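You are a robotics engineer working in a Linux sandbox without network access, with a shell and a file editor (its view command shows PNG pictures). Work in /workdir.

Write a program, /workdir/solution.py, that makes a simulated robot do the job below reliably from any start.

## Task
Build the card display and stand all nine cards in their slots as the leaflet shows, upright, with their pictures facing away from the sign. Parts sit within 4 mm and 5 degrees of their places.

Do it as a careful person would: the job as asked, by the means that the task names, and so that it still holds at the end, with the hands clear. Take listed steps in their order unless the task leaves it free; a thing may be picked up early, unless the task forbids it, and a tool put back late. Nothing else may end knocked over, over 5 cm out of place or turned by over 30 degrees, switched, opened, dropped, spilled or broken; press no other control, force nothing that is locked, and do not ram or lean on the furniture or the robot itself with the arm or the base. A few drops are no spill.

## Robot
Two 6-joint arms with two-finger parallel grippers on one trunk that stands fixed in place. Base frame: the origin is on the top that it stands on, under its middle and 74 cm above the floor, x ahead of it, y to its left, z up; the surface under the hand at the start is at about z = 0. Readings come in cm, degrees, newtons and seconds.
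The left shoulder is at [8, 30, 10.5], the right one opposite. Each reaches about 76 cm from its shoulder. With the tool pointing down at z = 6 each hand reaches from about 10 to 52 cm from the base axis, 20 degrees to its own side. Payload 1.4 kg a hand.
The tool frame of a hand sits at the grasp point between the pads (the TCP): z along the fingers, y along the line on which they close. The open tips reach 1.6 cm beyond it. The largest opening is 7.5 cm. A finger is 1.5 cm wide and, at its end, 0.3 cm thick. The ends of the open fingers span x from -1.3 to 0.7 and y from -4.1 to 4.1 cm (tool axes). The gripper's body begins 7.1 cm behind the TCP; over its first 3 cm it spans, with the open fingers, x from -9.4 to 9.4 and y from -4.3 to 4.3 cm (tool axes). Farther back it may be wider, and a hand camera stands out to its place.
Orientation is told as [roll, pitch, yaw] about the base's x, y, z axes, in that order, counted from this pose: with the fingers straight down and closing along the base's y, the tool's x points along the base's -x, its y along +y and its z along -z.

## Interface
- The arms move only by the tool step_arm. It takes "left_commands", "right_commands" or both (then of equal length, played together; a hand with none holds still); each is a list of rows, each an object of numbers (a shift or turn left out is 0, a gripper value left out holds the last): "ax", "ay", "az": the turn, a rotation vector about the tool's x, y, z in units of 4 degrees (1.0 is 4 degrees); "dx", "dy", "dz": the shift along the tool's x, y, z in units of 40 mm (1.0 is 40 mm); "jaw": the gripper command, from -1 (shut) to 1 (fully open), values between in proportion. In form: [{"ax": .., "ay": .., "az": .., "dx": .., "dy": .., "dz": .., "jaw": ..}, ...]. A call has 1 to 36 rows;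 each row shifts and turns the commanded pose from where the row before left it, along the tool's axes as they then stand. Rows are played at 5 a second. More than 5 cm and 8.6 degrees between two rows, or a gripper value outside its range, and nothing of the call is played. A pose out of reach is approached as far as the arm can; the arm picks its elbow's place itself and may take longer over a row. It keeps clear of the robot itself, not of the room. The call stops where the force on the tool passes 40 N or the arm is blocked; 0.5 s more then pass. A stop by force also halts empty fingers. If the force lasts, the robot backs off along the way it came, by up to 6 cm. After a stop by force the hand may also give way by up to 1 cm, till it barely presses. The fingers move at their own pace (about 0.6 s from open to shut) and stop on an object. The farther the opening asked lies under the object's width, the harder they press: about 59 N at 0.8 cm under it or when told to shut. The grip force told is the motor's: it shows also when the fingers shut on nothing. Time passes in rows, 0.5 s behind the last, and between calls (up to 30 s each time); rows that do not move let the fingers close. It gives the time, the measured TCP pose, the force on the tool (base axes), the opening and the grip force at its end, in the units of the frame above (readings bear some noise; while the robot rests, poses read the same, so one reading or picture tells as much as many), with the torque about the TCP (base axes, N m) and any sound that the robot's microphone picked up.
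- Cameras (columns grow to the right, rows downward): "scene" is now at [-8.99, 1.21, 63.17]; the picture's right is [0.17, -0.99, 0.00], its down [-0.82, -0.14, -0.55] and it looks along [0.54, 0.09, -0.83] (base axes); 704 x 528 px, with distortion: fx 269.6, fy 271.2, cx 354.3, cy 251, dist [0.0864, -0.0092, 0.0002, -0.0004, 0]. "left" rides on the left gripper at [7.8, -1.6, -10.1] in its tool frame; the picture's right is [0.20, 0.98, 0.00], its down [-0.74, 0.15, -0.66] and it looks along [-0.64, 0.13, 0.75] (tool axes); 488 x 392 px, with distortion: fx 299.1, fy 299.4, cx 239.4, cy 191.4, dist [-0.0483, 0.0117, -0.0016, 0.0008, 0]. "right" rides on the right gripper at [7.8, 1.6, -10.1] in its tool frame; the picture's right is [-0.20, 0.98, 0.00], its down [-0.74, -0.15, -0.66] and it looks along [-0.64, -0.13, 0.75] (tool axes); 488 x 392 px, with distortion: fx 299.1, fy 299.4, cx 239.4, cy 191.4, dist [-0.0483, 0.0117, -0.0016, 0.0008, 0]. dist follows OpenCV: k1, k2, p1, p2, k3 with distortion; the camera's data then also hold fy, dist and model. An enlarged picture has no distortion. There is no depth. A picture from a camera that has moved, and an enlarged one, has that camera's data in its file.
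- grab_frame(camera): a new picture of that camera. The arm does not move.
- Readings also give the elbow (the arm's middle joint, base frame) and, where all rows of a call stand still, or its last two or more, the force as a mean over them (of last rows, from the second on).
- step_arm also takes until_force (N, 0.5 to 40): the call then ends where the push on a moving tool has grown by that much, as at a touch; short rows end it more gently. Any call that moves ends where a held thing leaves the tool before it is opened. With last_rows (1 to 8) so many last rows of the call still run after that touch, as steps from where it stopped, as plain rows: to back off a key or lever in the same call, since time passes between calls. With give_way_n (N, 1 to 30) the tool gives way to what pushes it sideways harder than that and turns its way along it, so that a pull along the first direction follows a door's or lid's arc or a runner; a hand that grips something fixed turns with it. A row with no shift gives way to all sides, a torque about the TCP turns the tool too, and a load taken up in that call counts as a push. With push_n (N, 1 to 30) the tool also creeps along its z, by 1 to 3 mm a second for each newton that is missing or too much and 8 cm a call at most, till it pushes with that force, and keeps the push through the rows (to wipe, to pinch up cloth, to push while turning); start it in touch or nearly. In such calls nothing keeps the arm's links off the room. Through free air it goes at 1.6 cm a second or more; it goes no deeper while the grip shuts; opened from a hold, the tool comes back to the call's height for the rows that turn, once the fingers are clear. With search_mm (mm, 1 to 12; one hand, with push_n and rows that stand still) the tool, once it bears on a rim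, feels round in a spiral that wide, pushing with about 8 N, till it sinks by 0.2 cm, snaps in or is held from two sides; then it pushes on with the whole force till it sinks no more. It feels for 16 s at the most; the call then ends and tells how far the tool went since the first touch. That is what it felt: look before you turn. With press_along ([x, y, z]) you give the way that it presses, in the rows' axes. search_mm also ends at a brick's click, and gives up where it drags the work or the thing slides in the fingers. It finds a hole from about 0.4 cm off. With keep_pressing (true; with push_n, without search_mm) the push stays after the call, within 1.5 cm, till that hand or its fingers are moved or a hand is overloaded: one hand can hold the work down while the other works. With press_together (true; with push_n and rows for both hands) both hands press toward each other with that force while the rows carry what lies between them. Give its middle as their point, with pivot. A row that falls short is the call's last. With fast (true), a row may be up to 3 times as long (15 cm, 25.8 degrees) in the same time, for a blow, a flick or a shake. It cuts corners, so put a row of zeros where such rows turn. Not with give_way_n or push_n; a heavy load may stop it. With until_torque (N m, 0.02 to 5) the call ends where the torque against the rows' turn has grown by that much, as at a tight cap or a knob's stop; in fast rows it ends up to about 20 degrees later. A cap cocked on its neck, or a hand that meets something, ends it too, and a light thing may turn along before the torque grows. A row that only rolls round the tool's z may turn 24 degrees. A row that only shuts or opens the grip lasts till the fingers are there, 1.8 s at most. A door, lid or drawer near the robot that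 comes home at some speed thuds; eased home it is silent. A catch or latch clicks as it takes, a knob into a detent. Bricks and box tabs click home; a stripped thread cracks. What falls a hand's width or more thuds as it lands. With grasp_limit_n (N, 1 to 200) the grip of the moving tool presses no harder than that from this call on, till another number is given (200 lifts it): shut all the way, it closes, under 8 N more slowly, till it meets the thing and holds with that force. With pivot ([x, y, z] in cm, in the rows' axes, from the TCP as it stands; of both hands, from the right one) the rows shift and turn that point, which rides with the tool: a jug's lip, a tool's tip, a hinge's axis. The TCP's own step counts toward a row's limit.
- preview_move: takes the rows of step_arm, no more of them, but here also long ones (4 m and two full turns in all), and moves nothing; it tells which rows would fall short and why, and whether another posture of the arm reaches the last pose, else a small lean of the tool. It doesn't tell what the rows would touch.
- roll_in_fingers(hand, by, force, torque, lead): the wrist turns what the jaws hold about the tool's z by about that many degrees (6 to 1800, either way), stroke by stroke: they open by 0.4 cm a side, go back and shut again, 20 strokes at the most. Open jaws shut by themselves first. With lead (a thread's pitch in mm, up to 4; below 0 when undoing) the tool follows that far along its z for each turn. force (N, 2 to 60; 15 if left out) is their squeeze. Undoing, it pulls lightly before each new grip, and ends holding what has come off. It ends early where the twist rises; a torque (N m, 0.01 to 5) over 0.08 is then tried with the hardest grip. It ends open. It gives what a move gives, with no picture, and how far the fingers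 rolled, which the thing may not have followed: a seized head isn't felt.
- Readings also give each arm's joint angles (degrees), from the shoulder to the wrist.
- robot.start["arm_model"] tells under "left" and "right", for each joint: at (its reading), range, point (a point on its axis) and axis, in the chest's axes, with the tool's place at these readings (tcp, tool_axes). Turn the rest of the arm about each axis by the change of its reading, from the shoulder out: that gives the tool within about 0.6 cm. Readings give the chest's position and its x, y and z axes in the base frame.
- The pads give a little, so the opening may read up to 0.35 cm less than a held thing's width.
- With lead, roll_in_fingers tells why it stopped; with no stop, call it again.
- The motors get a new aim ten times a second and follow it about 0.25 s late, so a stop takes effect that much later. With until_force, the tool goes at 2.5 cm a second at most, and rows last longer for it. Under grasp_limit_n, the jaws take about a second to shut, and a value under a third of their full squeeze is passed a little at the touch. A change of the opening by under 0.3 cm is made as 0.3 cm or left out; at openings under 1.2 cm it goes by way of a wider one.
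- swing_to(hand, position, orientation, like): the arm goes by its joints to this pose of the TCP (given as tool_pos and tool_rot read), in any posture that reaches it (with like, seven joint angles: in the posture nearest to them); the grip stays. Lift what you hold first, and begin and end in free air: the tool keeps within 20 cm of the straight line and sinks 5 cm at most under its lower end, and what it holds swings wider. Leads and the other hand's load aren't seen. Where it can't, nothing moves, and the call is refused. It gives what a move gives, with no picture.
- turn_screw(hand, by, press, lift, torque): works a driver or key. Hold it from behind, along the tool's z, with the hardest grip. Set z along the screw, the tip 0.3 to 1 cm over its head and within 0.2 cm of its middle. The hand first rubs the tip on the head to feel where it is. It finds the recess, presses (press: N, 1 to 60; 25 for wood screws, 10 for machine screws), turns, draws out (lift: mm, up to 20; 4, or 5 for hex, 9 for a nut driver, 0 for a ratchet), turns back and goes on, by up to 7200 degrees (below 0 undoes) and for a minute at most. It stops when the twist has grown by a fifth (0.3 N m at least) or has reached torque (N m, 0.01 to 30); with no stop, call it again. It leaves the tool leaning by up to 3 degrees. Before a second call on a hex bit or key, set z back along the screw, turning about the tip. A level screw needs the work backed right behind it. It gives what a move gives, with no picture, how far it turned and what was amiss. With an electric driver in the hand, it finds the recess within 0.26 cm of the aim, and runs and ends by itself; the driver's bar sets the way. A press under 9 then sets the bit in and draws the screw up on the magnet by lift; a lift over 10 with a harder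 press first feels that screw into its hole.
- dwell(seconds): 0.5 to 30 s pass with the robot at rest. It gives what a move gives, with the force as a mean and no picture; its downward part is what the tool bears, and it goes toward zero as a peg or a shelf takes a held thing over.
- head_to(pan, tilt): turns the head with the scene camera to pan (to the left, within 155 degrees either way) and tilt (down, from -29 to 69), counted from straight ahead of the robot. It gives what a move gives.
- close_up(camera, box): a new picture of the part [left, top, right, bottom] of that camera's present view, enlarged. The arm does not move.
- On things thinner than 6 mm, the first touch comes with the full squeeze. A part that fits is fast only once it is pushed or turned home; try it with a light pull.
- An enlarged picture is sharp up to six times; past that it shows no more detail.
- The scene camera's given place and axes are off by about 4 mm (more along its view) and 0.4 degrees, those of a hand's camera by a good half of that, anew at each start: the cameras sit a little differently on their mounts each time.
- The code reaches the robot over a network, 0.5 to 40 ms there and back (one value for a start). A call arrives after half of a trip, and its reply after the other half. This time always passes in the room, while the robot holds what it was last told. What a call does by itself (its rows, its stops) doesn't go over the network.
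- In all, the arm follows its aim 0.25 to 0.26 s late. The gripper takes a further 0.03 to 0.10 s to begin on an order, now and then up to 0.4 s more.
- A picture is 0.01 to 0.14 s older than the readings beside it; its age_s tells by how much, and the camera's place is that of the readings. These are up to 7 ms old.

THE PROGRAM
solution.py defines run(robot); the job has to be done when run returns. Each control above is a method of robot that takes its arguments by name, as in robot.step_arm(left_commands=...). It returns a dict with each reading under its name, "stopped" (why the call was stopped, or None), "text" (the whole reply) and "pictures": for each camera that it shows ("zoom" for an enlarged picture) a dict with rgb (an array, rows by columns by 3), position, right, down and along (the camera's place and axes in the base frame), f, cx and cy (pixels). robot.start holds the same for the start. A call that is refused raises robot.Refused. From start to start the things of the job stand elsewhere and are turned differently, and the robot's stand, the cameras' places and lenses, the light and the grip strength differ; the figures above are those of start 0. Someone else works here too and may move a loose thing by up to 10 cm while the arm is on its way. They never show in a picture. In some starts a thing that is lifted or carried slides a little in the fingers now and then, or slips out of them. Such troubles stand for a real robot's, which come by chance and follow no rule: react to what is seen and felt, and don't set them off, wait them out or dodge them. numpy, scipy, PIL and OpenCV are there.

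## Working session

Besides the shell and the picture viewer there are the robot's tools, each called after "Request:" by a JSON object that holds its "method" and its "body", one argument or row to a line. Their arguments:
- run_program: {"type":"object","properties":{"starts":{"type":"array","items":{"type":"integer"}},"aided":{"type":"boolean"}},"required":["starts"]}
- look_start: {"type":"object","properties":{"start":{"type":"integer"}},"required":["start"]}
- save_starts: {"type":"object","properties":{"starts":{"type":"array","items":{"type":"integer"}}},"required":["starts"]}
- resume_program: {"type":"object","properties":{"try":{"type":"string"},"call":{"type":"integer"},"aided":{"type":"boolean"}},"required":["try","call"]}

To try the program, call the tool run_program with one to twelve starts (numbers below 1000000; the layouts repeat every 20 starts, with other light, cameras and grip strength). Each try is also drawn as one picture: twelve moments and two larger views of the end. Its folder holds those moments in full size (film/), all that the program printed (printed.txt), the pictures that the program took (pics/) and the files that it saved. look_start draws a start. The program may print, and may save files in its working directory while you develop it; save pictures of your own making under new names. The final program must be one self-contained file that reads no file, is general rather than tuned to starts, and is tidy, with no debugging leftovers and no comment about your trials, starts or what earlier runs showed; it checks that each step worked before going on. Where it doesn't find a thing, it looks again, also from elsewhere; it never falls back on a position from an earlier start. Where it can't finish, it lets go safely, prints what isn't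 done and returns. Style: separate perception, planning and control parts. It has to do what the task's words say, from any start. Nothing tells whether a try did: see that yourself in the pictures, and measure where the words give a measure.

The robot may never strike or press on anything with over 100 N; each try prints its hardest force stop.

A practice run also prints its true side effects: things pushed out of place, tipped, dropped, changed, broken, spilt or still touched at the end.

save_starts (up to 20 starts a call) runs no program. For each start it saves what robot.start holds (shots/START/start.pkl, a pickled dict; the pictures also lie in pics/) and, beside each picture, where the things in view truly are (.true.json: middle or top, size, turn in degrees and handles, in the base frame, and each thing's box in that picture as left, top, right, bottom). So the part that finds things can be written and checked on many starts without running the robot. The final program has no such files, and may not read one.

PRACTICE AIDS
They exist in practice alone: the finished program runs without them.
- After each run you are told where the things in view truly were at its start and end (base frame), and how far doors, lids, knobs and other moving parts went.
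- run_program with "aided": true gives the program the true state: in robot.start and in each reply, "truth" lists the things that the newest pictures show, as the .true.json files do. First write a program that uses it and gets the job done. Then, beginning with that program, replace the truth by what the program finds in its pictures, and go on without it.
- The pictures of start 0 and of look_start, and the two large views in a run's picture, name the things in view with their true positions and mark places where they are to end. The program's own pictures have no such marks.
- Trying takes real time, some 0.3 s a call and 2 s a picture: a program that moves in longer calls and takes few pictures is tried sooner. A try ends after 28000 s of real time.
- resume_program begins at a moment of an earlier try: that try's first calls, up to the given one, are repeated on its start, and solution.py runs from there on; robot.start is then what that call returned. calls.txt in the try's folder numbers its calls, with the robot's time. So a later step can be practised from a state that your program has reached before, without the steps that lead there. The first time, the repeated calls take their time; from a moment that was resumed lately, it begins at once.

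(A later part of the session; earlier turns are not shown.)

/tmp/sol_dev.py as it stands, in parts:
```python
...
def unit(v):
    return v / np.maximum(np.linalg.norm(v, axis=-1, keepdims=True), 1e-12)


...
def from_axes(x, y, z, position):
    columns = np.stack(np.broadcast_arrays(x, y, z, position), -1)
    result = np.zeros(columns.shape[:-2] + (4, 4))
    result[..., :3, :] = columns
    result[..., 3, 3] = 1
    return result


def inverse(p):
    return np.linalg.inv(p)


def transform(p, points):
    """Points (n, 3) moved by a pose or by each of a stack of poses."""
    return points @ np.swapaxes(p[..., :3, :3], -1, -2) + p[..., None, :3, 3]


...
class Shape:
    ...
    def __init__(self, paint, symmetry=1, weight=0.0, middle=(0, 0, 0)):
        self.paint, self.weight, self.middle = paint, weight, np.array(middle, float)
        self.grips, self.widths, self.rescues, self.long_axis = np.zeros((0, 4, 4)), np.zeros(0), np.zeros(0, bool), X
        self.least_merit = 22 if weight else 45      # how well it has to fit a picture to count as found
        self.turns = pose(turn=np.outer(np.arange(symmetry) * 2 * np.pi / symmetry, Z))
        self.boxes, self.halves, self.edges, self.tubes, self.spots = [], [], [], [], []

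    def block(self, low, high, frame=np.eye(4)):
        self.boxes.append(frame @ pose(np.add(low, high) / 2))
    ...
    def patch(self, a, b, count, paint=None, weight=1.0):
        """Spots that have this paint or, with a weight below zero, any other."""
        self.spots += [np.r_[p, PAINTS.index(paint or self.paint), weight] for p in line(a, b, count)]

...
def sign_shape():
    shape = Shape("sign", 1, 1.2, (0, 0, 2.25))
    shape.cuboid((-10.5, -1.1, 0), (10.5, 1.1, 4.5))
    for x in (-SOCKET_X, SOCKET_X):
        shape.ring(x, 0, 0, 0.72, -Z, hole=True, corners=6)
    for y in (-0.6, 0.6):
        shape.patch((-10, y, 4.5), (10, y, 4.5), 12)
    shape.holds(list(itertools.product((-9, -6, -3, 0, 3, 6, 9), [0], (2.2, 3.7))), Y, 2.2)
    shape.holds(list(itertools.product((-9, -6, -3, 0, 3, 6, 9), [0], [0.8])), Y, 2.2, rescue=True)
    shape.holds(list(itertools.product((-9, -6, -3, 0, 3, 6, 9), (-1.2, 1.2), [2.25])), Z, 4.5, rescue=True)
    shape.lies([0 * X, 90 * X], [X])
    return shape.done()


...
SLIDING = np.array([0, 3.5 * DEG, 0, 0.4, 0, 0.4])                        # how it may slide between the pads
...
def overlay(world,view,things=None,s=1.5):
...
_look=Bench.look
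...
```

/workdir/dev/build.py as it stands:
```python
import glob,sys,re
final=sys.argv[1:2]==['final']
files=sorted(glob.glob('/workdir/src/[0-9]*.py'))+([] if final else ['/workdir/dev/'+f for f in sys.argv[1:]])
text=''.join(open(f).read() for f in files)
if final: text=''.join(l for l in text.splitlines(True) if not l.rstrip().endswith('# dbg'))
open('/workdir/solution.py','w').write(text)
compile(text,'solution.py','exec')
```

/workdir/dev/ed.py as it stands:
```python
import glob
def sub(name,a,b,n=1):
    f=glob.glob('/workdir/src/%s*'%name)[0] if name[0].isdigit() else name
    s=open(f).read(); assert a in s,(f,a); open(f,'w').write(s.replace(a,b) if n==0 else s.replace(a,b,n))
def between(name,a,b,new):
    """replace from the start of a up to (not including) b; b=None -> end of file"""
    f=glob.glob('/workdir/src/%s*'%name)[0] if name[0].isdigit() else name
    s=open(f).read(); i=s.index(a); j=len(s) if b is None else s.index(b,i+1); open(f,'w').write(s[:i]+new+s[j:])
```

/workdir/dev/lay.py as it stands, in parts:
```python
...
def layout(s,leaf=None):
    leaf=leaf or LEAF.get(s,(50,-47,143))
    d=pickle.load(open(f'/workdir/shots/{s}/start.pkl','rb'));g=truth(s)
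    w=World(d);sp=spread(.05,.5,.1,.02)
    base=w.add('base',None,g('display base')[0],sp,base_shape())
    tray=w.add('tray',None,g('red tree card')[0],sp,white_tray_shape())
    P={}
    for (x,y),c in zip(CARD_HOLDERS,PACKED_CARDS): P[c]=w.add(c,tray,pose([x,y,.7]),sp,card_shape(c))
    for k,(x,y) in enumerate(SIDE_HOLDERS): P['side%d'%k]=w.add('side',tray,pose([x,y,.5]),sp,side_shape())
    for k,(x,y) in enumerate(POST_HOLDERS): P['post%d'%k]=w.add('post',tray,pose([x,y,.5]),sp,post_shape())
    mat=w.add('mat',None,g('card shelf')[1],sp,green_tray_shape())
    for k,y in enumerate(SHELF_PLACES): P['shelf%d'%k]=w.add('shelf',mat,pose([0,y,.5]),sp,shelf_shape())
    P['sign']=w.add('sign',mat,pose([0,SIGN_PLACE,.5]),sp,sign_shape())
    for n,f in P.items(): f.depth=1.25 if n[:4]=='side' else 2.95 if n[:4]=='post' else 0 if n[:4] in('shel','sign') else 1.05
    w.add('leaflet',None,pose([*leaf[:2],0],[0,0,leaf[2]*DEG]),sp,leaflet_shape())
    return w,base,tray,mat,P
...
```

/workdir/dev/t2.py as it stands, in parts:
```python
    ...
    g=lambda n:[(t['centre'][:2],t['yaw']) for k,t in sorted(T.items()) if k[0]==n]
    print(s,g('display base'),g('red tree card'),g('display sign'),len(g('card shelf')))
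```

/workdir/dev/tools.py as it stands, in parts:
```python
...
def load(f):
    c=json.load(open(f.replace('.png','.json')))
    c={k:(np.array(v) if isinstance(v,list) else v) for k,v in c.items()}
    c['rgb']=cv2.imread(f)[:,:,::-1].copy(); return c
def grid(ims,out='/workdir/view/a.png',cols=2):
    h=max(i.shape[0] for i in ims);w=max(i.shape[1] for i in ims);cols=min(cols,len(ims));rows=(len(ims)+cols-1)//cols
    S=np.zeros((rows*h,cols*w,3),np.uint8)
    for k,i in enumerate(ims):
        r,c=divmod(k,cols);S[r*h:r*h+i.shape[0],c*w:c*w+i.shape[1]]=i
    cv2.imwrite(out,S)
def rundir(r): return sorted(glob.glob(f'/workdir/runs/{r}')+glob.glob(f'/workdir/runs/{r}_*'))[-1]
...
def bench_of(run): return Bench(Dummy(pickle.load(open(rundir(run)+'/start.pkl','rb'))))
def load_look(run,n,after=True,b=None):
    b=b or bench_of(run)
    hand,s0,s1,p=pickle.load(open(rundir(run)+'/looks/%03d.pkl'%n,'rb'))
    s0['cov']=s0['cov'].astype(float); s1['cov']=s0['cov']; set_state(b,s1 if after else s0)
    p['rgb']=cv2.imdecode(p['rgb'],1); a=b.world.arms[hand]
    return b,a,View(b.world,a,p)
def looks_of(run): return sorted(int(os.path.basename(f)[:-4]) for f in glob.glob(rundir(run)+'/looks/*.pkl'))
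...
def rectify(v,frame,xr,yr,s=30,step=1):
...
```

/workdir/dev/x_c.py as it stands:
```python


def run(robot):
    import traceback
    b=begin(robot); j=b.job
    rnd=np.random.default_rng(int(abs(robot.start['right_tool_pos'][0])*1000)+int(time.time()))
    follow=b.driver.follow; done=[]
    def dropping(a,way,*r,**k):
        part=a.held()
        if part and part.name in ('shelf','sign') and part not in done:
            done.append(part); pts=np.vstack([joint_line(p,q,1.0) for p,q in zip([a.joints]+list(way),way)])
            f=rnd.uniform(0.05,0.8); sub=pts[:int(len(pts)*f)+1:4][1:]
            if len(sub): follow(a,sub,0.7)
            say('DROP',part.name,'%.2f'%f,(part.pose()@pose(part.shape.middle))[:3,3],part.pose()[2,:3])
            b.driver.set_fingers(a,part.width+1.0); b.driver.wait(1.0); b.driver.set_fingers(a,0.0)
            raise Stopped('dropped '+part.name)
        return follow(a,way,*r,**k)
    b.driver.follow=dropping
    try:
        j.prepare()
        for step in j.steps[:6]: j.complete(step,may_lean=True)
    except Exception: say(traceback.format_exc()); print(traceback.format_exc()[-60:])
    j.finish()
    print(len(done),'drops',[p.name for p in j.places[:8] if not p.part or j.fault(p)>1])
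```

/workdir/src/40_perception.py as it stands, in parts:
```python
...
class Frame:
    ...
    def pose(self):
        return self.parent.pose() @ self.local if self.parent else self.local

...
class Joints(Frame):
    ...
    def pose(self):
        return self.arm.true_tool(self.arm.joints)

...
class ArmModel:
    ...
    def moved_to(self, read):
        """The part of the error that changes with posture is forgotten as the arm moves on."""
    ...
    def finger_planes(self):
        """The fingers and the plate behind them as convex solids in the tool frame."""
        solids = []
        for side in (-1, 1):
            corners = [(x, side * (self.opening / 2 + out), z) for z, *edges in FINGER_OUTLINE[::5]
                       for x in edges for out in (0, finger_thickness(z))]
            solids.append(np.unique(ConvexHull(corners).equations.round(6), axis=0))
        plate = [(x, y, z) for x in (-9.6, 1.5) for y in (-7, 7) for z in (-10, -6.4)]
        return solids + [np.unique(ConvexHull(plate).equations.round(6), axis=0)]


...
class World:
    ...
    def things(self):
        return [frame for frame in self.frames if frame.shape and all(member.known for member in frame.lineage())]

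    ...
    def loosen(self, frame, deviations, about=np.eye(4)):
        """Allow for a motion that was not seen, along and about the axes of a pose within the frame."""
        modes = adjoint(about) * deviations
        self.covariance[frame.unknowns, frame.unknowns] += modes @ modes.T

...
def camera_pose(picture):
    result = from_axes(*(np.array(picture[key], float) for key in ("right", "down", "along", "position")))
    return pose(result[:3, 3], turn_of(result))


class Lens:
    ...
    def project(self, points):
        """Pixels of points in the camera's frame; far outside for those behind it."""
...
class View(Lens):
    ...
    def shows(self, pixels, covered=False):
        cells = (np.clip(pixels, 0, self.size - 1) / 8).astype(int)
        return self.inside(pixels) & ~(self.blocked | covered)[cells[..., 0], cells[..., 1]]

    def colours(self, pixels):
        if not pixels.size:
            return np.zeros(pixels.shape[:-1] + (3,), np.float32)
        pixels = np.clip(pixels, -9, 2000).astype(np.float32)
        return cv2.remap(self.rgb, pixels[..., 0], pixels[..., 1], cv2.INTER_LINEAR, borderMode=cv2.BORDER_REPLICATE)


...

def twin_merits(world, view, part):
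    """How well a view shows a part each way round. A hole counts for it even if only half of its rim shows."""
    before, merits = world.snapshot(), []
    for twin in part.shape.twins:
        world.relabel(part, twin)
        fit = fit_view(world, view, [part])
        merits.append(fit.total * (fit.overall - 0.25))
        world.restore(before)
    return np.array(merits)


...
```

View /workdir/runs/067_start182/film.png

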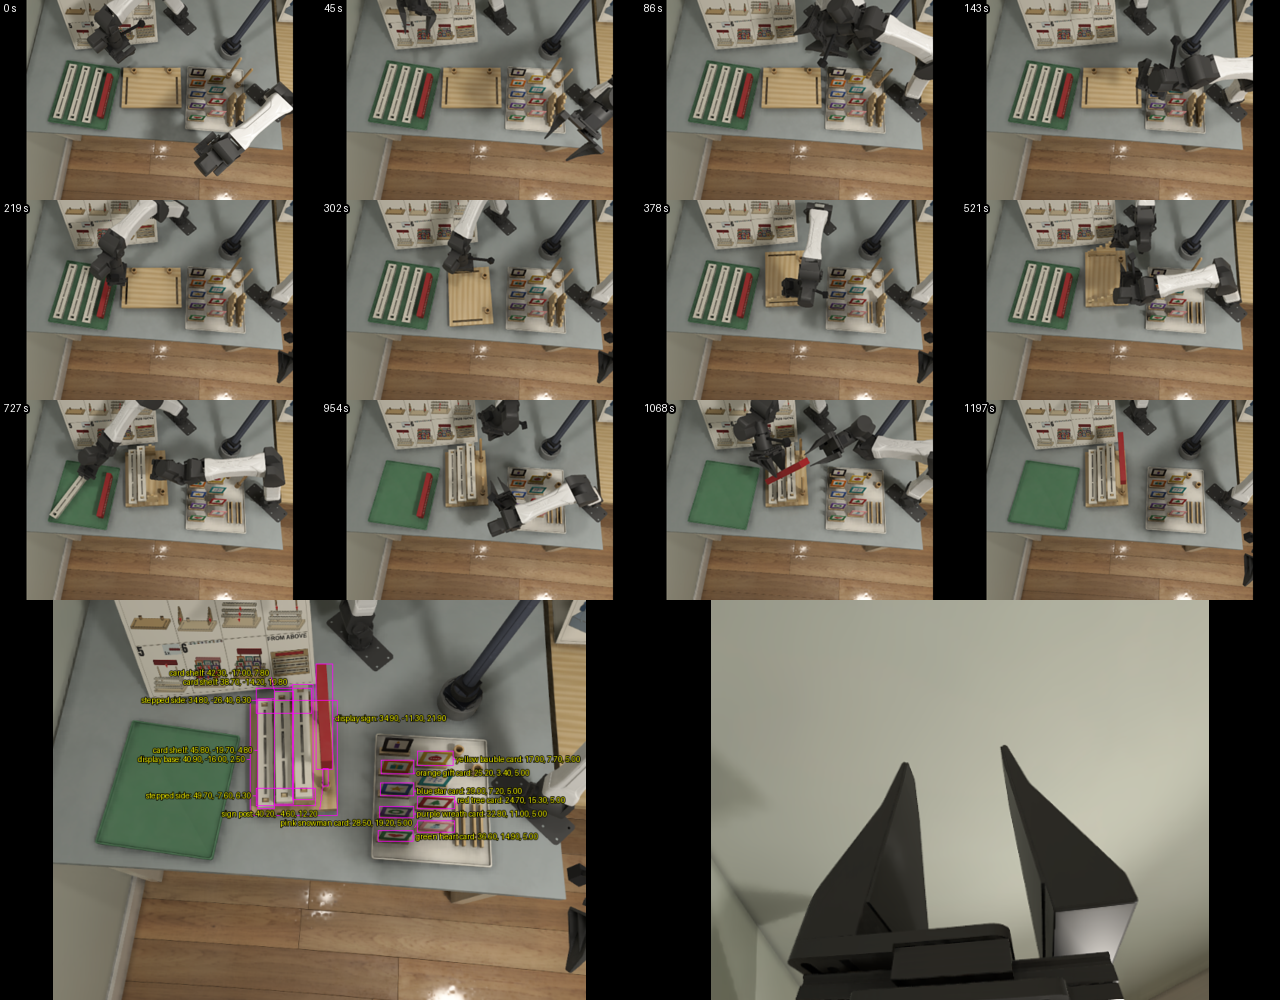

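```bash
cd /workdir/dev; for s in 116 117; do tac ../runs/060_start$s/log.txt | sed '/^DROP/q' | tac | grep -E "TROUBLE|^found|^plan" | cut -c1-110 | head -8; done; cat > t121.py <<'E'
from tools import *
sol_dev.say=lambda *a:None
run='066_start182'; out={-1:[],1:[]}
for n in looks_of(run)[3:]:
    hand,s0,s1,p=pickle.load(open(rundir(run)+'/looks/%03d.pkl'%n,'rb'))
    if n>200 and not 460<n<700: continue
    b,a,v=load_look(run,n); s=b.sign
    if not s in b.world.things(): continue
    eye=transform(inverse(s.pose()),a.camera.pose()[None,:3,3])[0]-s.shape.middle
    c=unit(eye)[1]; side=int(np.sign(c))
    P=transform(s.pose(),np.array([[-10,0,2.2],[10,0,2.2],[0,0,2.2]]))
    if abs(c)>0.4 and v.shows(v.project(transform(inverse(a.camera.pose()),P))).sum()>=2:
        F=s.pose()@from_axes(X*-side,Z,Y*side,np.array([0,1.1*side,0]))
        out[side].append((abs(c)/np.linalg.norm(eye)*v.focal[0],rectify(v,F,(-11,11),(-0.5,5),28,1)))
print({k:len(v) for k,v in out.items()})
grid([im for k in (-1,1) for _,im in sorted(out[k],key=lambda t:-t[0])[:4]],cols=2)
E
python3 t121.py
```

```text
TROUBLE Stopped dropped sign
found sign [ 61.88 -25.18   1.51] [ 0.    1.   -0.01] 0.0 was [ 58.61 -20.64  10.71] 0.8932101594937312
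plan sign -4.97 [('right', array([-6.  ,  1.2 ,  2.25]), array([-0.67, -0.74,  0.  ])), ('left', array([3. , 0
TROUBLE Trouble the sign does not go in
plan sign -1.92 [('right', array([-3.12,  0.01,  2.17]), array([ 0.59, -0.  , -0.81]))]
TROUBLE Trouble the sign does not go in
plan sign -3.52 [('right', array([-3.1 ,  0.01,  2.15]), array([ 0.59, -0.  , -0.81]))]
TROUBLE Trouble the sign does not go in
TROUBLE Stopped dropped sign
found sign [65.31 -1.4   0.96] [-0.    1.   -0.01] 0.0 was [56.67 -4.46 16.11] 0.7164652037620545
plan sign -inf []
TROUBLE Trouble there is no way to bring the sign
plan sign -inf []
TROUBLE Trouble there is no way to bring the sign
plan sign -inf []
TROUBLE Trouble there is no way to bring the sign
{-1: 11, 1: 2}
```

View /workdir/view/a.png

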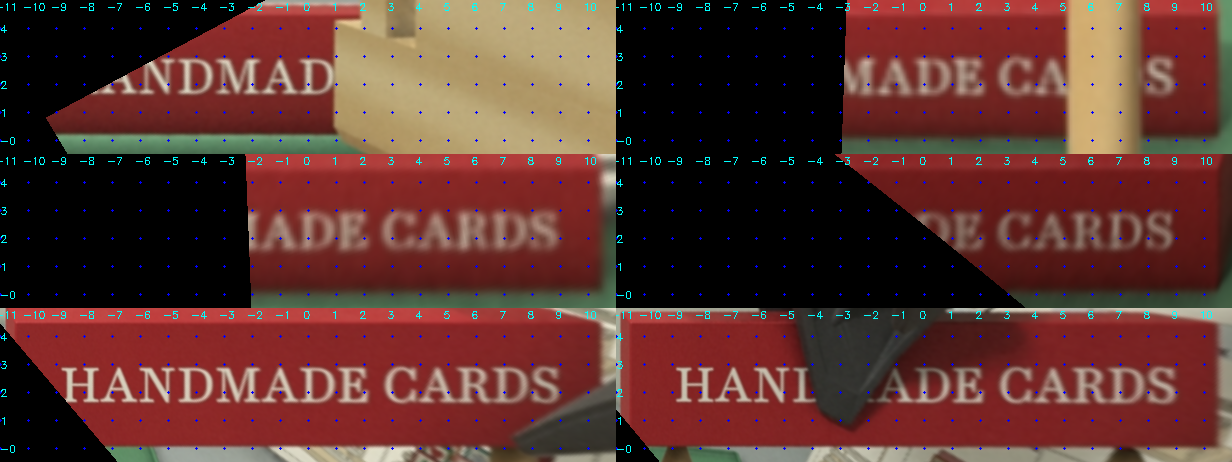

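```bash
cd /workdir/dev; python3 - <<'E'
import json,glob
f=sorted(glob.glob('/workdir/shots/*/pics/*scene.true.json')+glob.glob('/workdir/shots/*/*scene.true.json'))[0]
t=json.load(open(f)); t=t.get('things',t) if isinstance(t,dict) else t
for x in t:
    if x['name'] in('display sign','card shelf'): print(x)
from ed import *
sub('20','''        self.boxes, self.halves, self.edges, self.tubes, self.spots = [], [], [], [], []
''','''        self.boxes, self.halves, self.edges, self.tubes, self.spots = [], [], [], [], []
        self.word_gaps = []      # on each lettered face: points in the gap between the words
''')
sub('20','''    for y in (-0.6, 0.6):
        shape.patch((-10, y, 4.5), (10, y, 4.5), 12)
''','''    for side in (-1, 1):
        shape.patch((-10, 0.6 * side, 4.5), (10, 0.6 * side, 4.5), 12)
        shape.word_gaps.append(np.array([(-side * x, 1.1 * side, z) for x in (2.3, 2.45, 2.6)
                                         for z in np.linspace(1.8, 2.7, 7)]))
''')
sub('40','''def twin_merits(''','''def lettering_evidence(view, part):
    """Above zero if a view shows the gap between a part's words on the side of its middle where it belongs."""
    to_camera = inverse(view.camera.pose()) @ part.pose()
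    for gap in part.shape.word_gaps:
        pixels = view.project(transform(to_camera, np.array([gap, gap * (-1, 1, 1)])))
        if unit(inverse(to_camera)[:3, 3] - gap[0])[1] * np.sign(gap[0, 1]) > 0.3 and view.shows(pixels).all():
            blank, lettered = view.colours(pixels)[..., 1].mean(1)
            return (lettered - blank) / (lettered + blank + 10)
    return 0.0


def twin_merits(''')
E
cat > t122.py <<'E'
from tools import *
sol_dev.say=lambda *a:None
for run in sorted(glob.glob('/workdir/runs/06[124]_start*'))[::2]:
    run=os.path.basename(run); b=bench_of(run); out=[]
    for n in looks_of(run)[3:40]:
        b,a,v=load_look(run,n,b=b); s=b.sign
        if s in b.world.things():
            e=lettering_evidence(v,s)
            if e: out.append(round(float(e),2))
    print(run,out)
E
python3 t122.py
```

```text
{'name': 'display sign', 'centre': [61.2, -25.2, 2.8], 'size': [21.0, 2.2, 4.5], 'yaw': -127.0, 'tilt': 0, 'foot_top_z': [0.5, 5.0], 'box': [444, 158, 515, 205]}
{'name': 'card shelf', 'centre': [76.5, -36.7, 1.3], 'size': [27.0, 3.6, 1.6], 'yaw': -127.0, 'tilt': 0, 'foot_top_z': [0.5, 2.1], 'box': [469, 135, 526, 165]}
{'name': 'card shelf', 'centre': [71.3, -32.8, 1.3], 'size': [27.0, 3.6, 1.6], 'yaw': -127.0, 'tilt': 0, 'foot_top_z': [0.5, 2.1], 'box': [458, 143, 517, 184]}
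{'name': 'card shelf', 'centre': [66.0, -28.8, 1.3], 'size': [27.0, 3.6, 1.6], 'yaw': -127.0, 'tilt': 0, 'foot_top_z': [0.5, 2.1], 'box': [446, 151, 532, 205]}
061_start132 [0.22, 0.24, 0.23, 0.35, 0.06, 0.28, 0.24, 0.28, 0.24, 0.22, 0.31, 0.29, 0.27, 0.34]
061_start134 [0.2, 0.25, 0.25, 0.27, 0.3, 0.31, 0.32, 0.29, 0.34, 0.29]
061_start136 [0.23, 0.19, 0.28, 0.26, 0.33, 0.22, 0.23, 0.33, 0.24, 0.16, 0.3, 0.34, 0.35, 0.34]
061_start138 [0.22, 0.23, 0.26, 0.26, 0.33, 0.29, 0.3, 0.31, 0.3, 0.33, 0.32, 0.38]
061_start140 [0.22, 0.22, 0.26, 0.22, 0.24, 0.23, 0.33, 0.32, 0.25, 0.3]
061_start142 [0.25, 0.29, 0.3, 0.3, 0.21, 0.2, 0.29, 0.33, 0.41]
062_start120 [0.26, 0.27, 0.41, 0.28, 0.28, 0.19, 0.3, 0.28, 0.33, 0.32, 0.34, -0.2]
062_start122 [0.21, 0.27, 0.25, 0.21, 0.38, 0.27, 0.31]
062_start124 [0.38, 0.25, 0.23, 0.23, 0.23, 0.19, 0.44, 0.42, 0.3]
062_start126 [0.27, 0.29, 0.38, 0.29, 0.32, 0.28, 0.29, 0.37, 0.38, 0.32, 0.33, 0.22]
062_start128 [0.29, 0.3, 0.28, 0.28, 0.28, 0.3, 0.27, 0.27, 0.33, 0.33, 0.4, 0.45]
062_start130 [0.2, 0.18, 0.28, 0.26, 0.26, 0.25, 0.3, 0.19, 0.32, 0.34]
064_start147 [0.23, 0.3, 0.29, 0.25, 0.27, 0.24, 0.29, 0.28, 0.3, 0.23, 0.31, 0.4]
064_start149 [0.22, 0.37, 0.3, 0.3, 0.28, 0.38, 0.37]
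064_start152 [0.25, 0.28, 0.38, 0.04, 0.25, 0.27, 0.28, 0.3, 0.37, 0.34, 0.44]
064_start156 [0.29, 0.29, 0.35, 0.33, 0.3, 0.31, 0.3, 0.34]
064_start159 [0.27, 0.35, 0.35, 0.27, 0.28, 0.27, 0.25, 0.43, 0.37]
064_start161 [0.25, 0.3, 0.29, 0.25, 0.24, 0.28, 0.22, 0.27, 0.39, 0.37]
```

```bash
cd /workdir/dev; python3 - <<'E'
from ed import *
sub('40','''        merits.append(fit.total * (fit.overall - 0.25))''','''        merits.append(fit.total * (fit.overall - 0.25) + 100 * fit.good * lettering_evidence(view, part))''')
E
cat > t123.py <<'E'
from tools import *
sol_dev.say=lambda *a:None
b,a,v=load_look('066_start182',472); w=b.world; s=b.sign
ims=[overlay(w,v,[s],1.3)]
print(inverse(s.local)[:3,3],inverse(s.local)[:3,2])
p=load('/workdir/runs/065_start182/pics/558_right.png'); a.moved_to(camera_pose(p)@inverse(a.given_camera)); b.driver.picture=lambda *x,**k:p
w.loosen(s,SLIDING,inverse(s.local)); v,f=sol_dev._look(b,a)
print(inverse(s.local)[:3,3],inverse(s.local)[:3,2],b.matches[s],s.pose()[:3,3])
ims.append(overlay(w,v,[s],1.3)); grid(ims)
E
python3 t123.py; ls ../runs/065_start182/film; sed -n 505,513p ../runs/065_start182/calls.txt
```

```text
[2.98 0.   3.76] [-0.74  0.   -0.67]
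[ 3.18 -0.01  3.77] [-0.85  0.   -0.53] 0.977246262542494 [ 61.47 -21.73   7.73]
00_0s.png
01_45s.png
02_86s.png
03_143s.png
04_195s.png
05_272s.png
06_339s.png
07_469s.png
08_583s.png
09_814s.png
10_954s.png
11_1120s.png
505 978.9 s step_arm
506 980.0 s step_arm
507 981.0 s step_arm
508 985.1 s step_arm
509 985.2 s grab_frame
510 993.1 s step_arm
511 994.5 s step_arm
512 995.2 s swing_to
513 997.3 s step_arm
```

View /workdir/view/a.png

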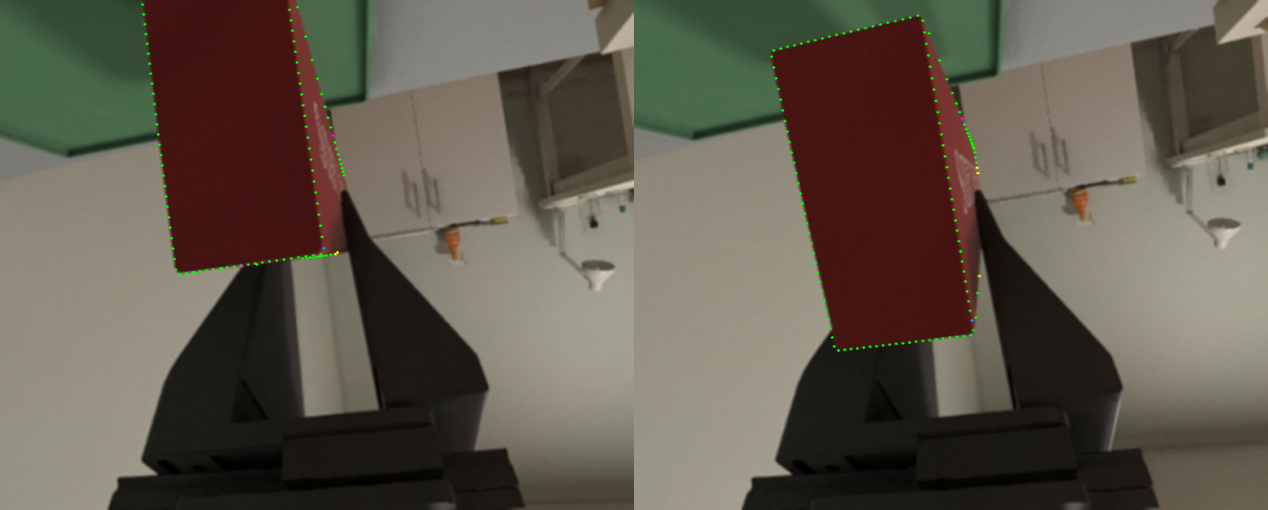

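```bash
cd /workdir/dev; python3 build.py x_common.py x_c.py
```

```text
(no output)
```

Request:
{"method": "run_program", "body": {
  "starts": [112,114,115,116,117,118,119,122]
}}

```text
start 112: the program ran to its end; ended at 1448 s after 742 calls; force stops 0; side effects: none; picture: runs/068_start112/film.png
truly, at the start (base frame, cm): display base middle [46.7, -8.4, 2.5], turned 138.0 degrees; stepped side middle [23.1, 22.0, 6.2], turned 137.0 degrees; sign post middle [11.2, 8.7, 10.5], turned 137.0 degrees; stepped side middle [20.1, 24.8, 6.2], turned 137.0 degrees; sign post middle [11.3, 15.0, 10.5], turned 137.0 degrees; display sign middle [62.1, -22.9, 2.8], turned -136.0 degrees; card shelf middle [75.5, -36.7, 1.3], turned -136.0 degrees; red tree card middle [25.5, 15.0, 5.0], turned 137.0 degrees; blue star card middle [30.1, 7.0, 5.0], turned 137.0 degrees; yellow bauble card middle [18.1, 7.1, 5.0], turned 137.0 degrees; card shelf middle [70.9, -32.0, 1.3], turned -136.0 degrees; green heart card middle [37.5, 14.9, 5.0], turned 137.0 degrees; pink snowman card middle [29.2, 18.9, 5.0], turned 137.0 degrees; purple wreath card middle [33.8, 10.9, 5.0], turned 137.0 degrees; card shelf middle [66.3, -27.2, 1.3], turned -136.0 degrees; orange gift card middle [26.4, 3.0, 5.0], turned 137.0 degrees
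truly, at the end (base frame, cm): display base middle [39.8, -13.6, 2.5], turned 55.0 degrees; stepped side middle [48.2, -4.8, 6.3], turned 55.0 degrees; sign post middle [38.5, -2.3, 12.2], turned 39.0 degrees; stepped side middle [34.3, -24.4, 6.3], turned 55.0 degrees; sign post middle [28.7, -16.1, 12.2], turned 21.0 degrees; display sign middle [33.6, -9.2, 21.9], turned 55.0 degrees; card shelf middle [37.6, -12.0, 10.8], turned -125.0 degrees; red tree card middle [25.5, 15.0, 5.0], turned 137.0 degrees; blue star card middle [30.1, 7.0, 5.0], turned 137.0 degrees; yellow bauble card middle [18.1, 7.1, 5.0], turned 137.0 degrees; card shelf middle [41.3, -14.6, 7.8], turned -125.0 degrees; green heart card middle [37.5, 14.9, 5.0], turned 137.0 degrees; pink snowman card middle [29.2, 18.9, 5.0], turned 137.0 degrees; purple wreath card middle [33.8, 10.9, 5.0], turned 137.0 degrees; card shelf middle [44.9, -17.2, 4.8], turned -125.0 degrees; orange gift card middle [26.4, 3.0, 5.0], turned 137.0 degrees
4 drops []

start 114: the program ran to its end; ended at 1033 s after 517 calls; force stops 0; side effects: none; picture: runs/068_start114/film.png
truly, at the start (base frame, cm): display base middle [44.6, -7.1, 2.5], turned 138.0 degrees; stepped side middle [22.6, 22.3, 6.2], turned 135.0 degrees; sign post middle [10.3, 9.4, 10.5], turned 135.0 degrees; stepped side middle [19.7, 25.1, 6.2], turned 135.0 degrees; sign post middle [10.5, 15.6, 10.5], turned 135.0 degrees; display sign middle [60.8, -21.4, 2.8], turned -135.0 degrees; card shelf middle [74.5, -35.0, 1.3], turned -135.0 degrees; red tree card middle [24.7, 15.1, 5.0], turned 135.0 degrees; blue star card middle [29.1, 7.0, 5.0], turned 135.0 degrees; yellow bauble card middle [17.1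, 7.5, 5.0], turned 135.0 degrees; card shelf middle [69.8, -30.3, 1.3], turned -135.0 degrees; green heart card middle [36.7, 14.6, 5.0], turned 135.0 degrees; pink snowman card middle [28.6, 18.9, 5.0], turned 135.0 degrees; purple wreath card middle [32.9, 10.8, 5.0], turned 135.0 degrees; card shelf middle [65.1, -25.7, 1.3], turned -135.0 degrees; orange gift card middle [25.2, 3.2, 5.0], turned 135.0 degrees
truly, at the end (base frame, cm): display base middle [40.9, -16.0, 2.5], turned 53.0 degrees; stepped side middle [35.0, -26.6, 6.3], turned 53.0 degrees; sign post middle [10.3, 9.4, 10.5], turned 135.0 degrees; stepped side middle [49.5, -7.5, 6.3], turned 52.0 degrees; sign post middle [10.5, 15.6, 10.5], turned 135.0 degrees; display sign middle [60.9, -21.8, 2.8], turned -134.0 degrees; card shelf middle [64.3, -25.1, 1.3], turned -141.0 degrees; red tree card middle [24.7, 15.1, 5.0], turned 135.0 degrees; blue star card middle [29.1, 7.0, 5.0], turned 135.0 degrees; yellow bauble card middle [17.1, 7.5, 5.0], turned 135.0 degrees; card shelf middle [42.3, -17.0, 7.8], turned -127.0 degrees; green heart card middle [36.7, 14.6, 5.0], turned 135.0 degrees; pink snowman card middle [28.6, 19.0, 5.0], turned 135.0 degrees; purple wreath card middle [32.9, 10.8, 5.0], turned 135.0 degrees; card shelf middle [45.8, -19.8, 4.8], turned -127.0 degrees; orange gift card middle [25.2, 3.2, 5.0], turned 135.0 degrees
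<run_path>.Trouble: there is no way to bring the back shelf

3 drops ['back shelf', 'left post', 'right post', 'sign']

start 115: the program ran to its end; ended at 1413 s after 703 calls; force stops 0; side effects: none; picture: runs/068_start115/film.png
truly, at the start (base frame, cm): display base middle [43.2, -10.4, 2.5], turned 127.0 degrees; stepped side middle [22.6, 22.3, 6.2], turned 135.0 degrees; sign post middle [10.3, 9.4, 10.5], turned 135.0 degrees; stepped side middle [19.7, 25.1, 6.2], turned 135.0 degrees; sign post middle [10.5, 15.6, 10.5], turned 135.0 degrees; display sign middle [61.4, -24.2, 2.8], turned -137.0 degrees; card shelf middle [74.5, -38.2, 1.3], turned -137.0 degrees; red tree card middle [24.7, 15.1, 5.0], turned 135.0 degrees; blue star card middle [29.1, 7.0, 5.0], turned 135.0 degrees; yellow bauble card middle [17.1, 7.5, 5.0], turned 135.0 degrees; card shelf middle [70.0, -33.4, 1.3], turned -137.0 degrees; green heart card middle [36.7, 14.6, 5.0], turned 135.0 degrees; pink snowman card middle [28.6, 18.9, 5.0], turned 135.0 degrees; purple wreath card middle [32.9, 10.8, 5.0], turned 135.0 degrees; card shelf middle [65.5, -28.6, 1.3], turned -137.0 degrees; orange gift card middle [25.2, 3.2, 5.0], turned 135.0 degrees
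truly, at the end (base frame, cm): display base middle [40.8, -16.1, 2.5], turned 53.0 degrees; stepped side middle [34.9, -26.7, 6.3], turned 53.0 degrees; sign post middle [40.0, -4.7, 12.2], turned 83.0 degrees; stepped side middle [49.5, -7.6, 6.3], turned 53.0 degrees; sign post middle [29.6, -18.2, 12.2], turned 82.0 degrees; display sign middle [69.0, -13.2, 2.3], turned 170.0 degrees; card shelf middle [38.6, -14.5, 10.8], turned -127.0 degrees; red tree card middle [24.7, 15.1, 5.0], turned 135.0 degrees; blue star card middle [29.1, 7.0, 5.0], turned 135.0 degrees; yellow bauble card middle [17.1, 7.5, 5.0], turned 135.0 degrees; card shelf middle [42.2, -17.1, 7.8], turned -128.0 degrees; green heart card middle [36.7, 14.6, 5.0], turned 135.0 degrees; pink snowman card middle [28.6, 19.0, 5.0], turned 135.0 degrees; purple wreath card middle [32.9, 10.8, 5.0], turned 135.0 degrees; card shelf middle [45.7, -19.9, 4.8], turned -127.0 degrees; orange gift card middle [25.2, 3.2, 5.0], turned 135.0 degrees
me}")
<run_path>.Trouble: there is no way to bring the sign

4 drops ['sign']

start 116: the program ran to its end; ended at 1567 s after 791 calls; force stops 0; side effects: none; picture: runs/068_start116/film.png
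truly, at the start (base frame, cm): display base middle [41.9, -10.9, 2.5], turned 132.0 degrees; stepped side middle [22.6, 22.3, 6.2], turned 135.0 degrees; sign post middle [10.3, 9.4, 10.5], turned 135.0 degrees; stepped side middle [19.7, 25.1, 6.2], turned 135.0 degrees; sign post middle [10.5, 15.6, 10.5], turned 135.0 degrees; display sign middle [59.7, -22.9, 2.8], turned -133.0 degrees; card shelf middle [73.7, -36.0, 1.3], turned -133.0 degrees; red tree card middle [24.7, 15.1, 5.0], turned 135.0 degrees; blue star card middle [29.1, 7.0, 5.0], turned 135.0 degrees; yellow bauble card middle [17.1, 7.5, 5.0], turned 135.0 degrees; card shelf middle [68.8, -31.5, 1.3], turned -133.0 degrees; green heart card middle [36.7, 14.6, 5.0], turned 135.0 degrees; pink snowman card middle [28.6, 18.9, 5.0], turned 135.0 degrees; purple wreath card middle [32.9, 10.8, 5.0], turned 135.0 degrees; card shelf middle [64.0, -27.0, 1.3], turned -133.0 degrees; orange gift card middle [25.2, 3.2, 5.0], turned 135.0 degrees
truly, at the end (base frame, cm): display base middle [40.3, -12.8, 2.5], turned 59.0 degrees; stepped side middle [48.1, -3.5, 6.3], turned 58.0 degrees; sign post middle [38.3, -1.6, 12.2], turned 42.0 degrees; stepped side middle [35.5, -23.9, 6.3], turned 58.0 degrees; sign post middle [29.4, -16.1, 12.2], turned -4.0 degrees; display sign middle [54.5, -13.6, 2.1], turned -123.0 degrees; card shelf middle [38.0, -11.3, 10.8], turned -121.0 degrees; red tree card middle [24.7, 15.1, 5.0], turned 135.0 degrees; blue star card middle [29.1, 7.0, 5.0], turned 135.0 degrees; yellow bauble card middle [17.1, 7.5, 5.0], turned 135.0 degrees; card shelf middle [41.8, -13.8, 7.8], turned -122.0 degrees; green heart card middle [36.7, 14.6, 5.0], turned 135.0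 degrees; pink snowman card middle [28.6, 18.9, 5.0], turned 135.0 degrees; purple wreath card middle [32.9, 10.8, 5.0], turned 135.0 degrees; card shelf middle [45.6, -16.1, 4.8], turned -122.0 degrees; orange gift card middle [25.3, 3.2, 5.0], turned 135.0 degrees
 be found")
<run_path>.Trouble: the sign is not to be found

4 drops ['sign']

start 117: the program ran to its end; ended at 1384 s after 708 calls; force stops 0; side effects: none; picture: runs/068_start117/film.png
truly, at the start (base frame, cm): display base middle [43.8, -11.6, 2.5], turned 134.0 degrees; stepped side middle [24.0, 21.7, 6.2], turned 132.0 degrees; sign post middle [11.1, 9.4, 10.5], turned 132.0 degrees; stepped side middle [21.3, 24.7, 6.2], turned 132.0 degrees; sign post middle [11.7, 15.6, 10.5], turned 132.0 degrees; display sign middle [59.5, -23.4, 2.8], turned -135.0 degrees; card shelf middle [73.1, -36.9, 1.3], turned -135.0 degrees; red tree card middle [25.8, 14.5, 5.0], turned 132.0 degrees; blue star card middle [29.8, 6.1, 5.0], turned 132.0 degrees; yellow bauble card middle [17.8, 7.2, 5.0], turned 132.0 degrees; card shelf middle [68.4, -32.3, 1.3], turned -135.0 degrees; green heart card middle [37.8, 13.4, 5.0], turned 132.0 degrees; pink snowman card middle [29.8, 18.1, 5.0], turned 132.0 degrees; purple wreath card middle [33.8, 9.8, 5.0], turned 132.0 degrees; card shelf middle [63.7, -27.6, 1.3], turned -135.0 degrees; orange gift card middle [25.8, 2.5, 5.0], turned 132.0 degrees
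truly, at the end (base frame, cm): display base middle [40.0, -14.7, 2.5], turned 56.0 degrees; stepped side middle [48.0, -5.6, 6.3], turned 56.0 degrees; sign post middle [38.3, -3.4, 12.2], turned 34.0 degrees; stepped side middle [34.7, -25.6, 6.3], turned 56.0 degrees; sign post middle [28.9, -17.5, 12.2], turned -7.0 degrees; display sign middle [33.6, -10.4, 21.9], turned 56.0 degrees; card shelf middle [37.6, -13.1, 10.8], turned -123.0 degrees; red tree card middle [25.5, 15.2, 5.0], turned 131.0 degrees; blue star card middle [29.3, 6.7, 5.0], turned 132.0 degrees; yellow bauble card middle [17.4, 8.1, 5.0], turned 131.0 degrees; card shelf middle [41.3, -15.6, 7.8], turned -123.0 degrees; green heart card middle [37.3, 13.9, 5.0], turned 131.0 degrees; pink snowman card middle [29.6, 18.8, 5.0], turned 131.0 degrees; purple wreath card middle [33.6, 10.6, 4.9], turned 131.0 degrees; card shelf middle [45.1, -18.1, 4.8], turned -124.0 degrees; orange gift card middle [25.2, 3.3, 5.0], turned 131.0 degrees
4 drops []

start 118: the program ran to its end; ended at 1277 s after 663 calls; force stops 0; side effects: none; picture: runs/068_start118/film.png
truly, at the start (base frame, cm): display base middle [43.1, -11.7, 2.5], turned 133.0 degrees; stepped side middle [22.6, 22.3, 6.2], turned 135.0 degrees; sign post middle [10.3, 9.4, 10.5], turned 135.0 degrees; stepped side middle [19.7, 25.1, 6.2], turned 135.0 degrees; sign post middle [10.5, 15.6, 10.5], turned 135.0 degrees; display sign middle [60.9, -24.8, 2.8], turned -134.0 degrees; card shelf middle [74.6, -38.3, 1.3], turned -134.0 degrees; red tree card middle [24.7, 15.1, 5.0], turned 135.0 degrees; blue star card middle [29.1, 7.0, 5.0], turned 135.0 degrees; yellow bauble card middle [17.1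, 7.5, 5.0], turned 135.0 degrees; card shelf middle [69.9, -33.7, 1.3], turned -134.0 degrees; green heart card middle [36.7, 14.6, 5.0], turned 135.0 degrees; pink snowman card middle [28.6, 18.9, 5.0], turned 135.0 degrees; purple wreath card middle [32.9, 10.8, 5.0], turned 135.0 degrees; card shelf middle [65.2, -29.1, 1.3], turned -134.0 degrees; orange gift card middle [25.2, 3.2, 5.0], turned 135.0 degrees
truly, at the end (base frame, cm): display base middle [40.6, -15.8, 2.5], turned 54.0 degrees; stepped side middle [49.1, -7.2, 6.3], turned 54.0 degrees; sign post middle [39.5, -4.5, 12.2], turned 37.0 degrees; stepped side middle [34.8, -26.5, 6.3], turned 54.0 degrees; sign post middle [29.5, -18.2, 12.2], turned 86.0 degrees; display sign middle [34.5, -11.3, 21.9], turned 54.0 degrees; card shelf middle [38.4, -14.2, 10.8], turned -127.0 degrees; red tree card middle [24.7, 15.1, 5.0], turned 135.0 degrees; blue star card middle [29.1, 7.0, 5.0], turned 135.0 degrees; yellow bauble card middle [17.1, 7.5, 5.0], turned 135.0 degrees; card shelf middle [42.0, -16.9, 7.8], turned -127.0 degrees; green heart card middle [36.7, 14.6, 5.0], turned 135.0 degrees; pink snowman card middle [28.6, 18.9, 5.0], turned 135.0 degrees; purple wreath card middle [32.9, 10.8, 5.0], turned 135.0 degrees; card shelf middle [45.7, -19.5, 4.8], turned -127.0 degrees; orange gift card middle [25.3, 3.2, 5.0], turned 135.0 degrees
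4 drops []

start 119: the program ran to its end; ended at 1491 s after 749 calls; force stops 0; side effects: none; picture: runs/068_start119/film.png
truly, at the start (base frame, cm): display base middle [46.3, -8.0, 2.5], turned 140.0 degrees; stepped side middle [22.6, 22.3, 6.2], turned 135.0 degrees; sign post middle [10.3, 9.4, 10.5], turned 135.0 degrees; stepped side middle [19.7, 25.1, 6.2], turned 135.0 degrees; sign post middle [10.5, 15.6, 10.5], turned 135.0 degrees; display sign middle [59.8, -23.7, 2.8], turned -135.0 degrees; card shelf middle [73.3, -37.3, 1.3], turned -135.0 degrees; red tree card middle [24.7, 15.1, 5.0], turned 135.0 degrees; blue star card middle [29.1, 7.0, 5.0], turned 135.0 degrees; yellow bauble card middle [17.1, 7.5, 5.0], turned 135.0 degrees; card shelf middle [68.7, -32.6, 1.3], turned -135.0 degrees; green heart card middle [36.7, 14.6, 5.0], turned 135.0 degrees; pink snowman card middle [28.6, 18.9, 5.0], turned 135.0 degrees; purple wreath card middle [32.9, 10.8, 5.0], turned 135.0 degrees; card shelf middle [64.0, -27.9, 1.3], turned -135.0 degrees; orange gift card middle [25.2, 3.2, 5.0], turned 135.0 degrees
truly, at the end (base frame, cm): display base middle [40.7, -14.3, 2.5], turned 57.0 degrees; stepped side middle [35.6, -25.3, 6.3], turned 57.0 degrees; sign post middle [39.0, -3.0, 12.2], turned 87.0 degrees; stepped side middle [48.7, -5.2, 6.3], turned 57.0 degrees; sign post middle [29.7, -17.2, 12.2], turned -4.0 degrees; display sign middle [34.3, -10.1, 21.9], turned 57.0 degrees; card shelf middle [52.0, -18.3, 1.8], turned -127.0 degrees; red tree card middle [24.7, 15.1, 5.0], turned 135.0 degrees; blue star card middle [29.1, 7.0, 5.0], turned 135.0 degrees; yellow bauble card middle [17.1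, 7.5, 5.0], turned 135.0 degrees; card shelf middle [38.4, -12.7, 10.8], turned -123.0 degrees; green heart card middle [36.7, 14.6, 5.0], turned 135.0 degrees; pink snowman card middle [28.6, 19.0, 5.0], turned 135.0 degrees; purple wreath card middle [32.9, 10.8, 5.0], turned 135.0 degrees; card shelf middle [45.9, -17.7, 4.8], turned -123.0 degrees; orange gift card middle [25.2, 3.2, 5.0], turned 135.0 degrees
4 drops []

start 122: the program ran to its end; ended at 1398 s after 757 calls; force stops 0; side effects: display sign was dropped, not set down; display shelf1 was dropped, not set down; display shelf2 was dropped, not set down; display shelf0 was dropped, not set down; picture: runs/068_start122/film.png
truly, at the start (base frame, cm): display base middle [42.0, -10.4, 2.5], turned 139.0 degrees; stepped side middle [22.6, 22.3, 6.2], turned 135.0 degrees; sign post middle [10.3, 9.4, 10.5], turned 135.0 degrees; stepped side middle [19.7, 25.1, 6.2], turned 135.0 degrees; sign post middle [10.5, 15.6, 10.5], turned 135.0 degrees; display sign middle [61.3, -21.2, 2.8], turned -140.0 degrees; card shelf middle [73.7, -35.9, 1.3], turned -140.0 degrees; red tree card middle [24.7, 15.1, 5.0], turned 135.0 degrees; blue star card middle [29.1, 7.0, 5.0], turned 135.0 degrees; yellow bauble card middle [17.1, 7.5, 5.0], turned 135.0 degrees; card shelf middle [69.4, -30.8, 1.3], turned -140.0 degrees; green heart card middle [36.7, 14.6, 5.0], turned 135.0 degrees; pink snowman card middle [28.6, 18.9, 5.0], turned 135.0 degrees; purple wreath card middle [32.9, 10.8, 5.0], turned 135.0 degrees; card shelf middle [65.2, -25.8, 1.3], turned -140.0 degrees; orange gift card middle [25.2, 3.2, 5.0], turned 135.0 degrees
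truly, at the end (base frame, cm): display base middle [40.8, -15.9, 2.5], turned 52.0 degrees; stepped side middle [49.6, -7.5, 6.3], turned 52.0 degrees; sign post middle [40.1, -4.5, 12.2], turned 36.0 degrees; stepped side middle [34.8, -26.4, 6.3], turned 52.0 degrees; sign post middle [29.6, -17.9, 12.2], turned 18.0 degrees; display sign middle [34.8, -11.2, 21.9], turned 52.0 degrees; card shelf middle [38.7, -14.1, 10.8], turned -128.0 degrees; red tree card middle [24.6, 15.6, 5.0], turned 135.0 degrees; blue star card middle [28.9, 7.5, 5.0], turned 135.0 degrees; yellow bauble card middle [17.0, 7.9, 5.0], turned 135.0 degrees; card shelf middle [42.2, -16.9, 7.8], turned -128.0 degrees; green heart card middle [36.5, 15.2, 5.0], turned 135.0 degrees; pink snowman card middle [28.4, 19.4, 5.0], turned 135.0 degrees; purple wreath card middle [32.7, 11.3, 5.0], turned 135.0 degrees; card shelf middle [45.7, -19.7, 4.8], turned -128.0 degrees; orange gift card middle [25.1, 3.6, 5.0], turned 135.0 degrees
4 drops []
```

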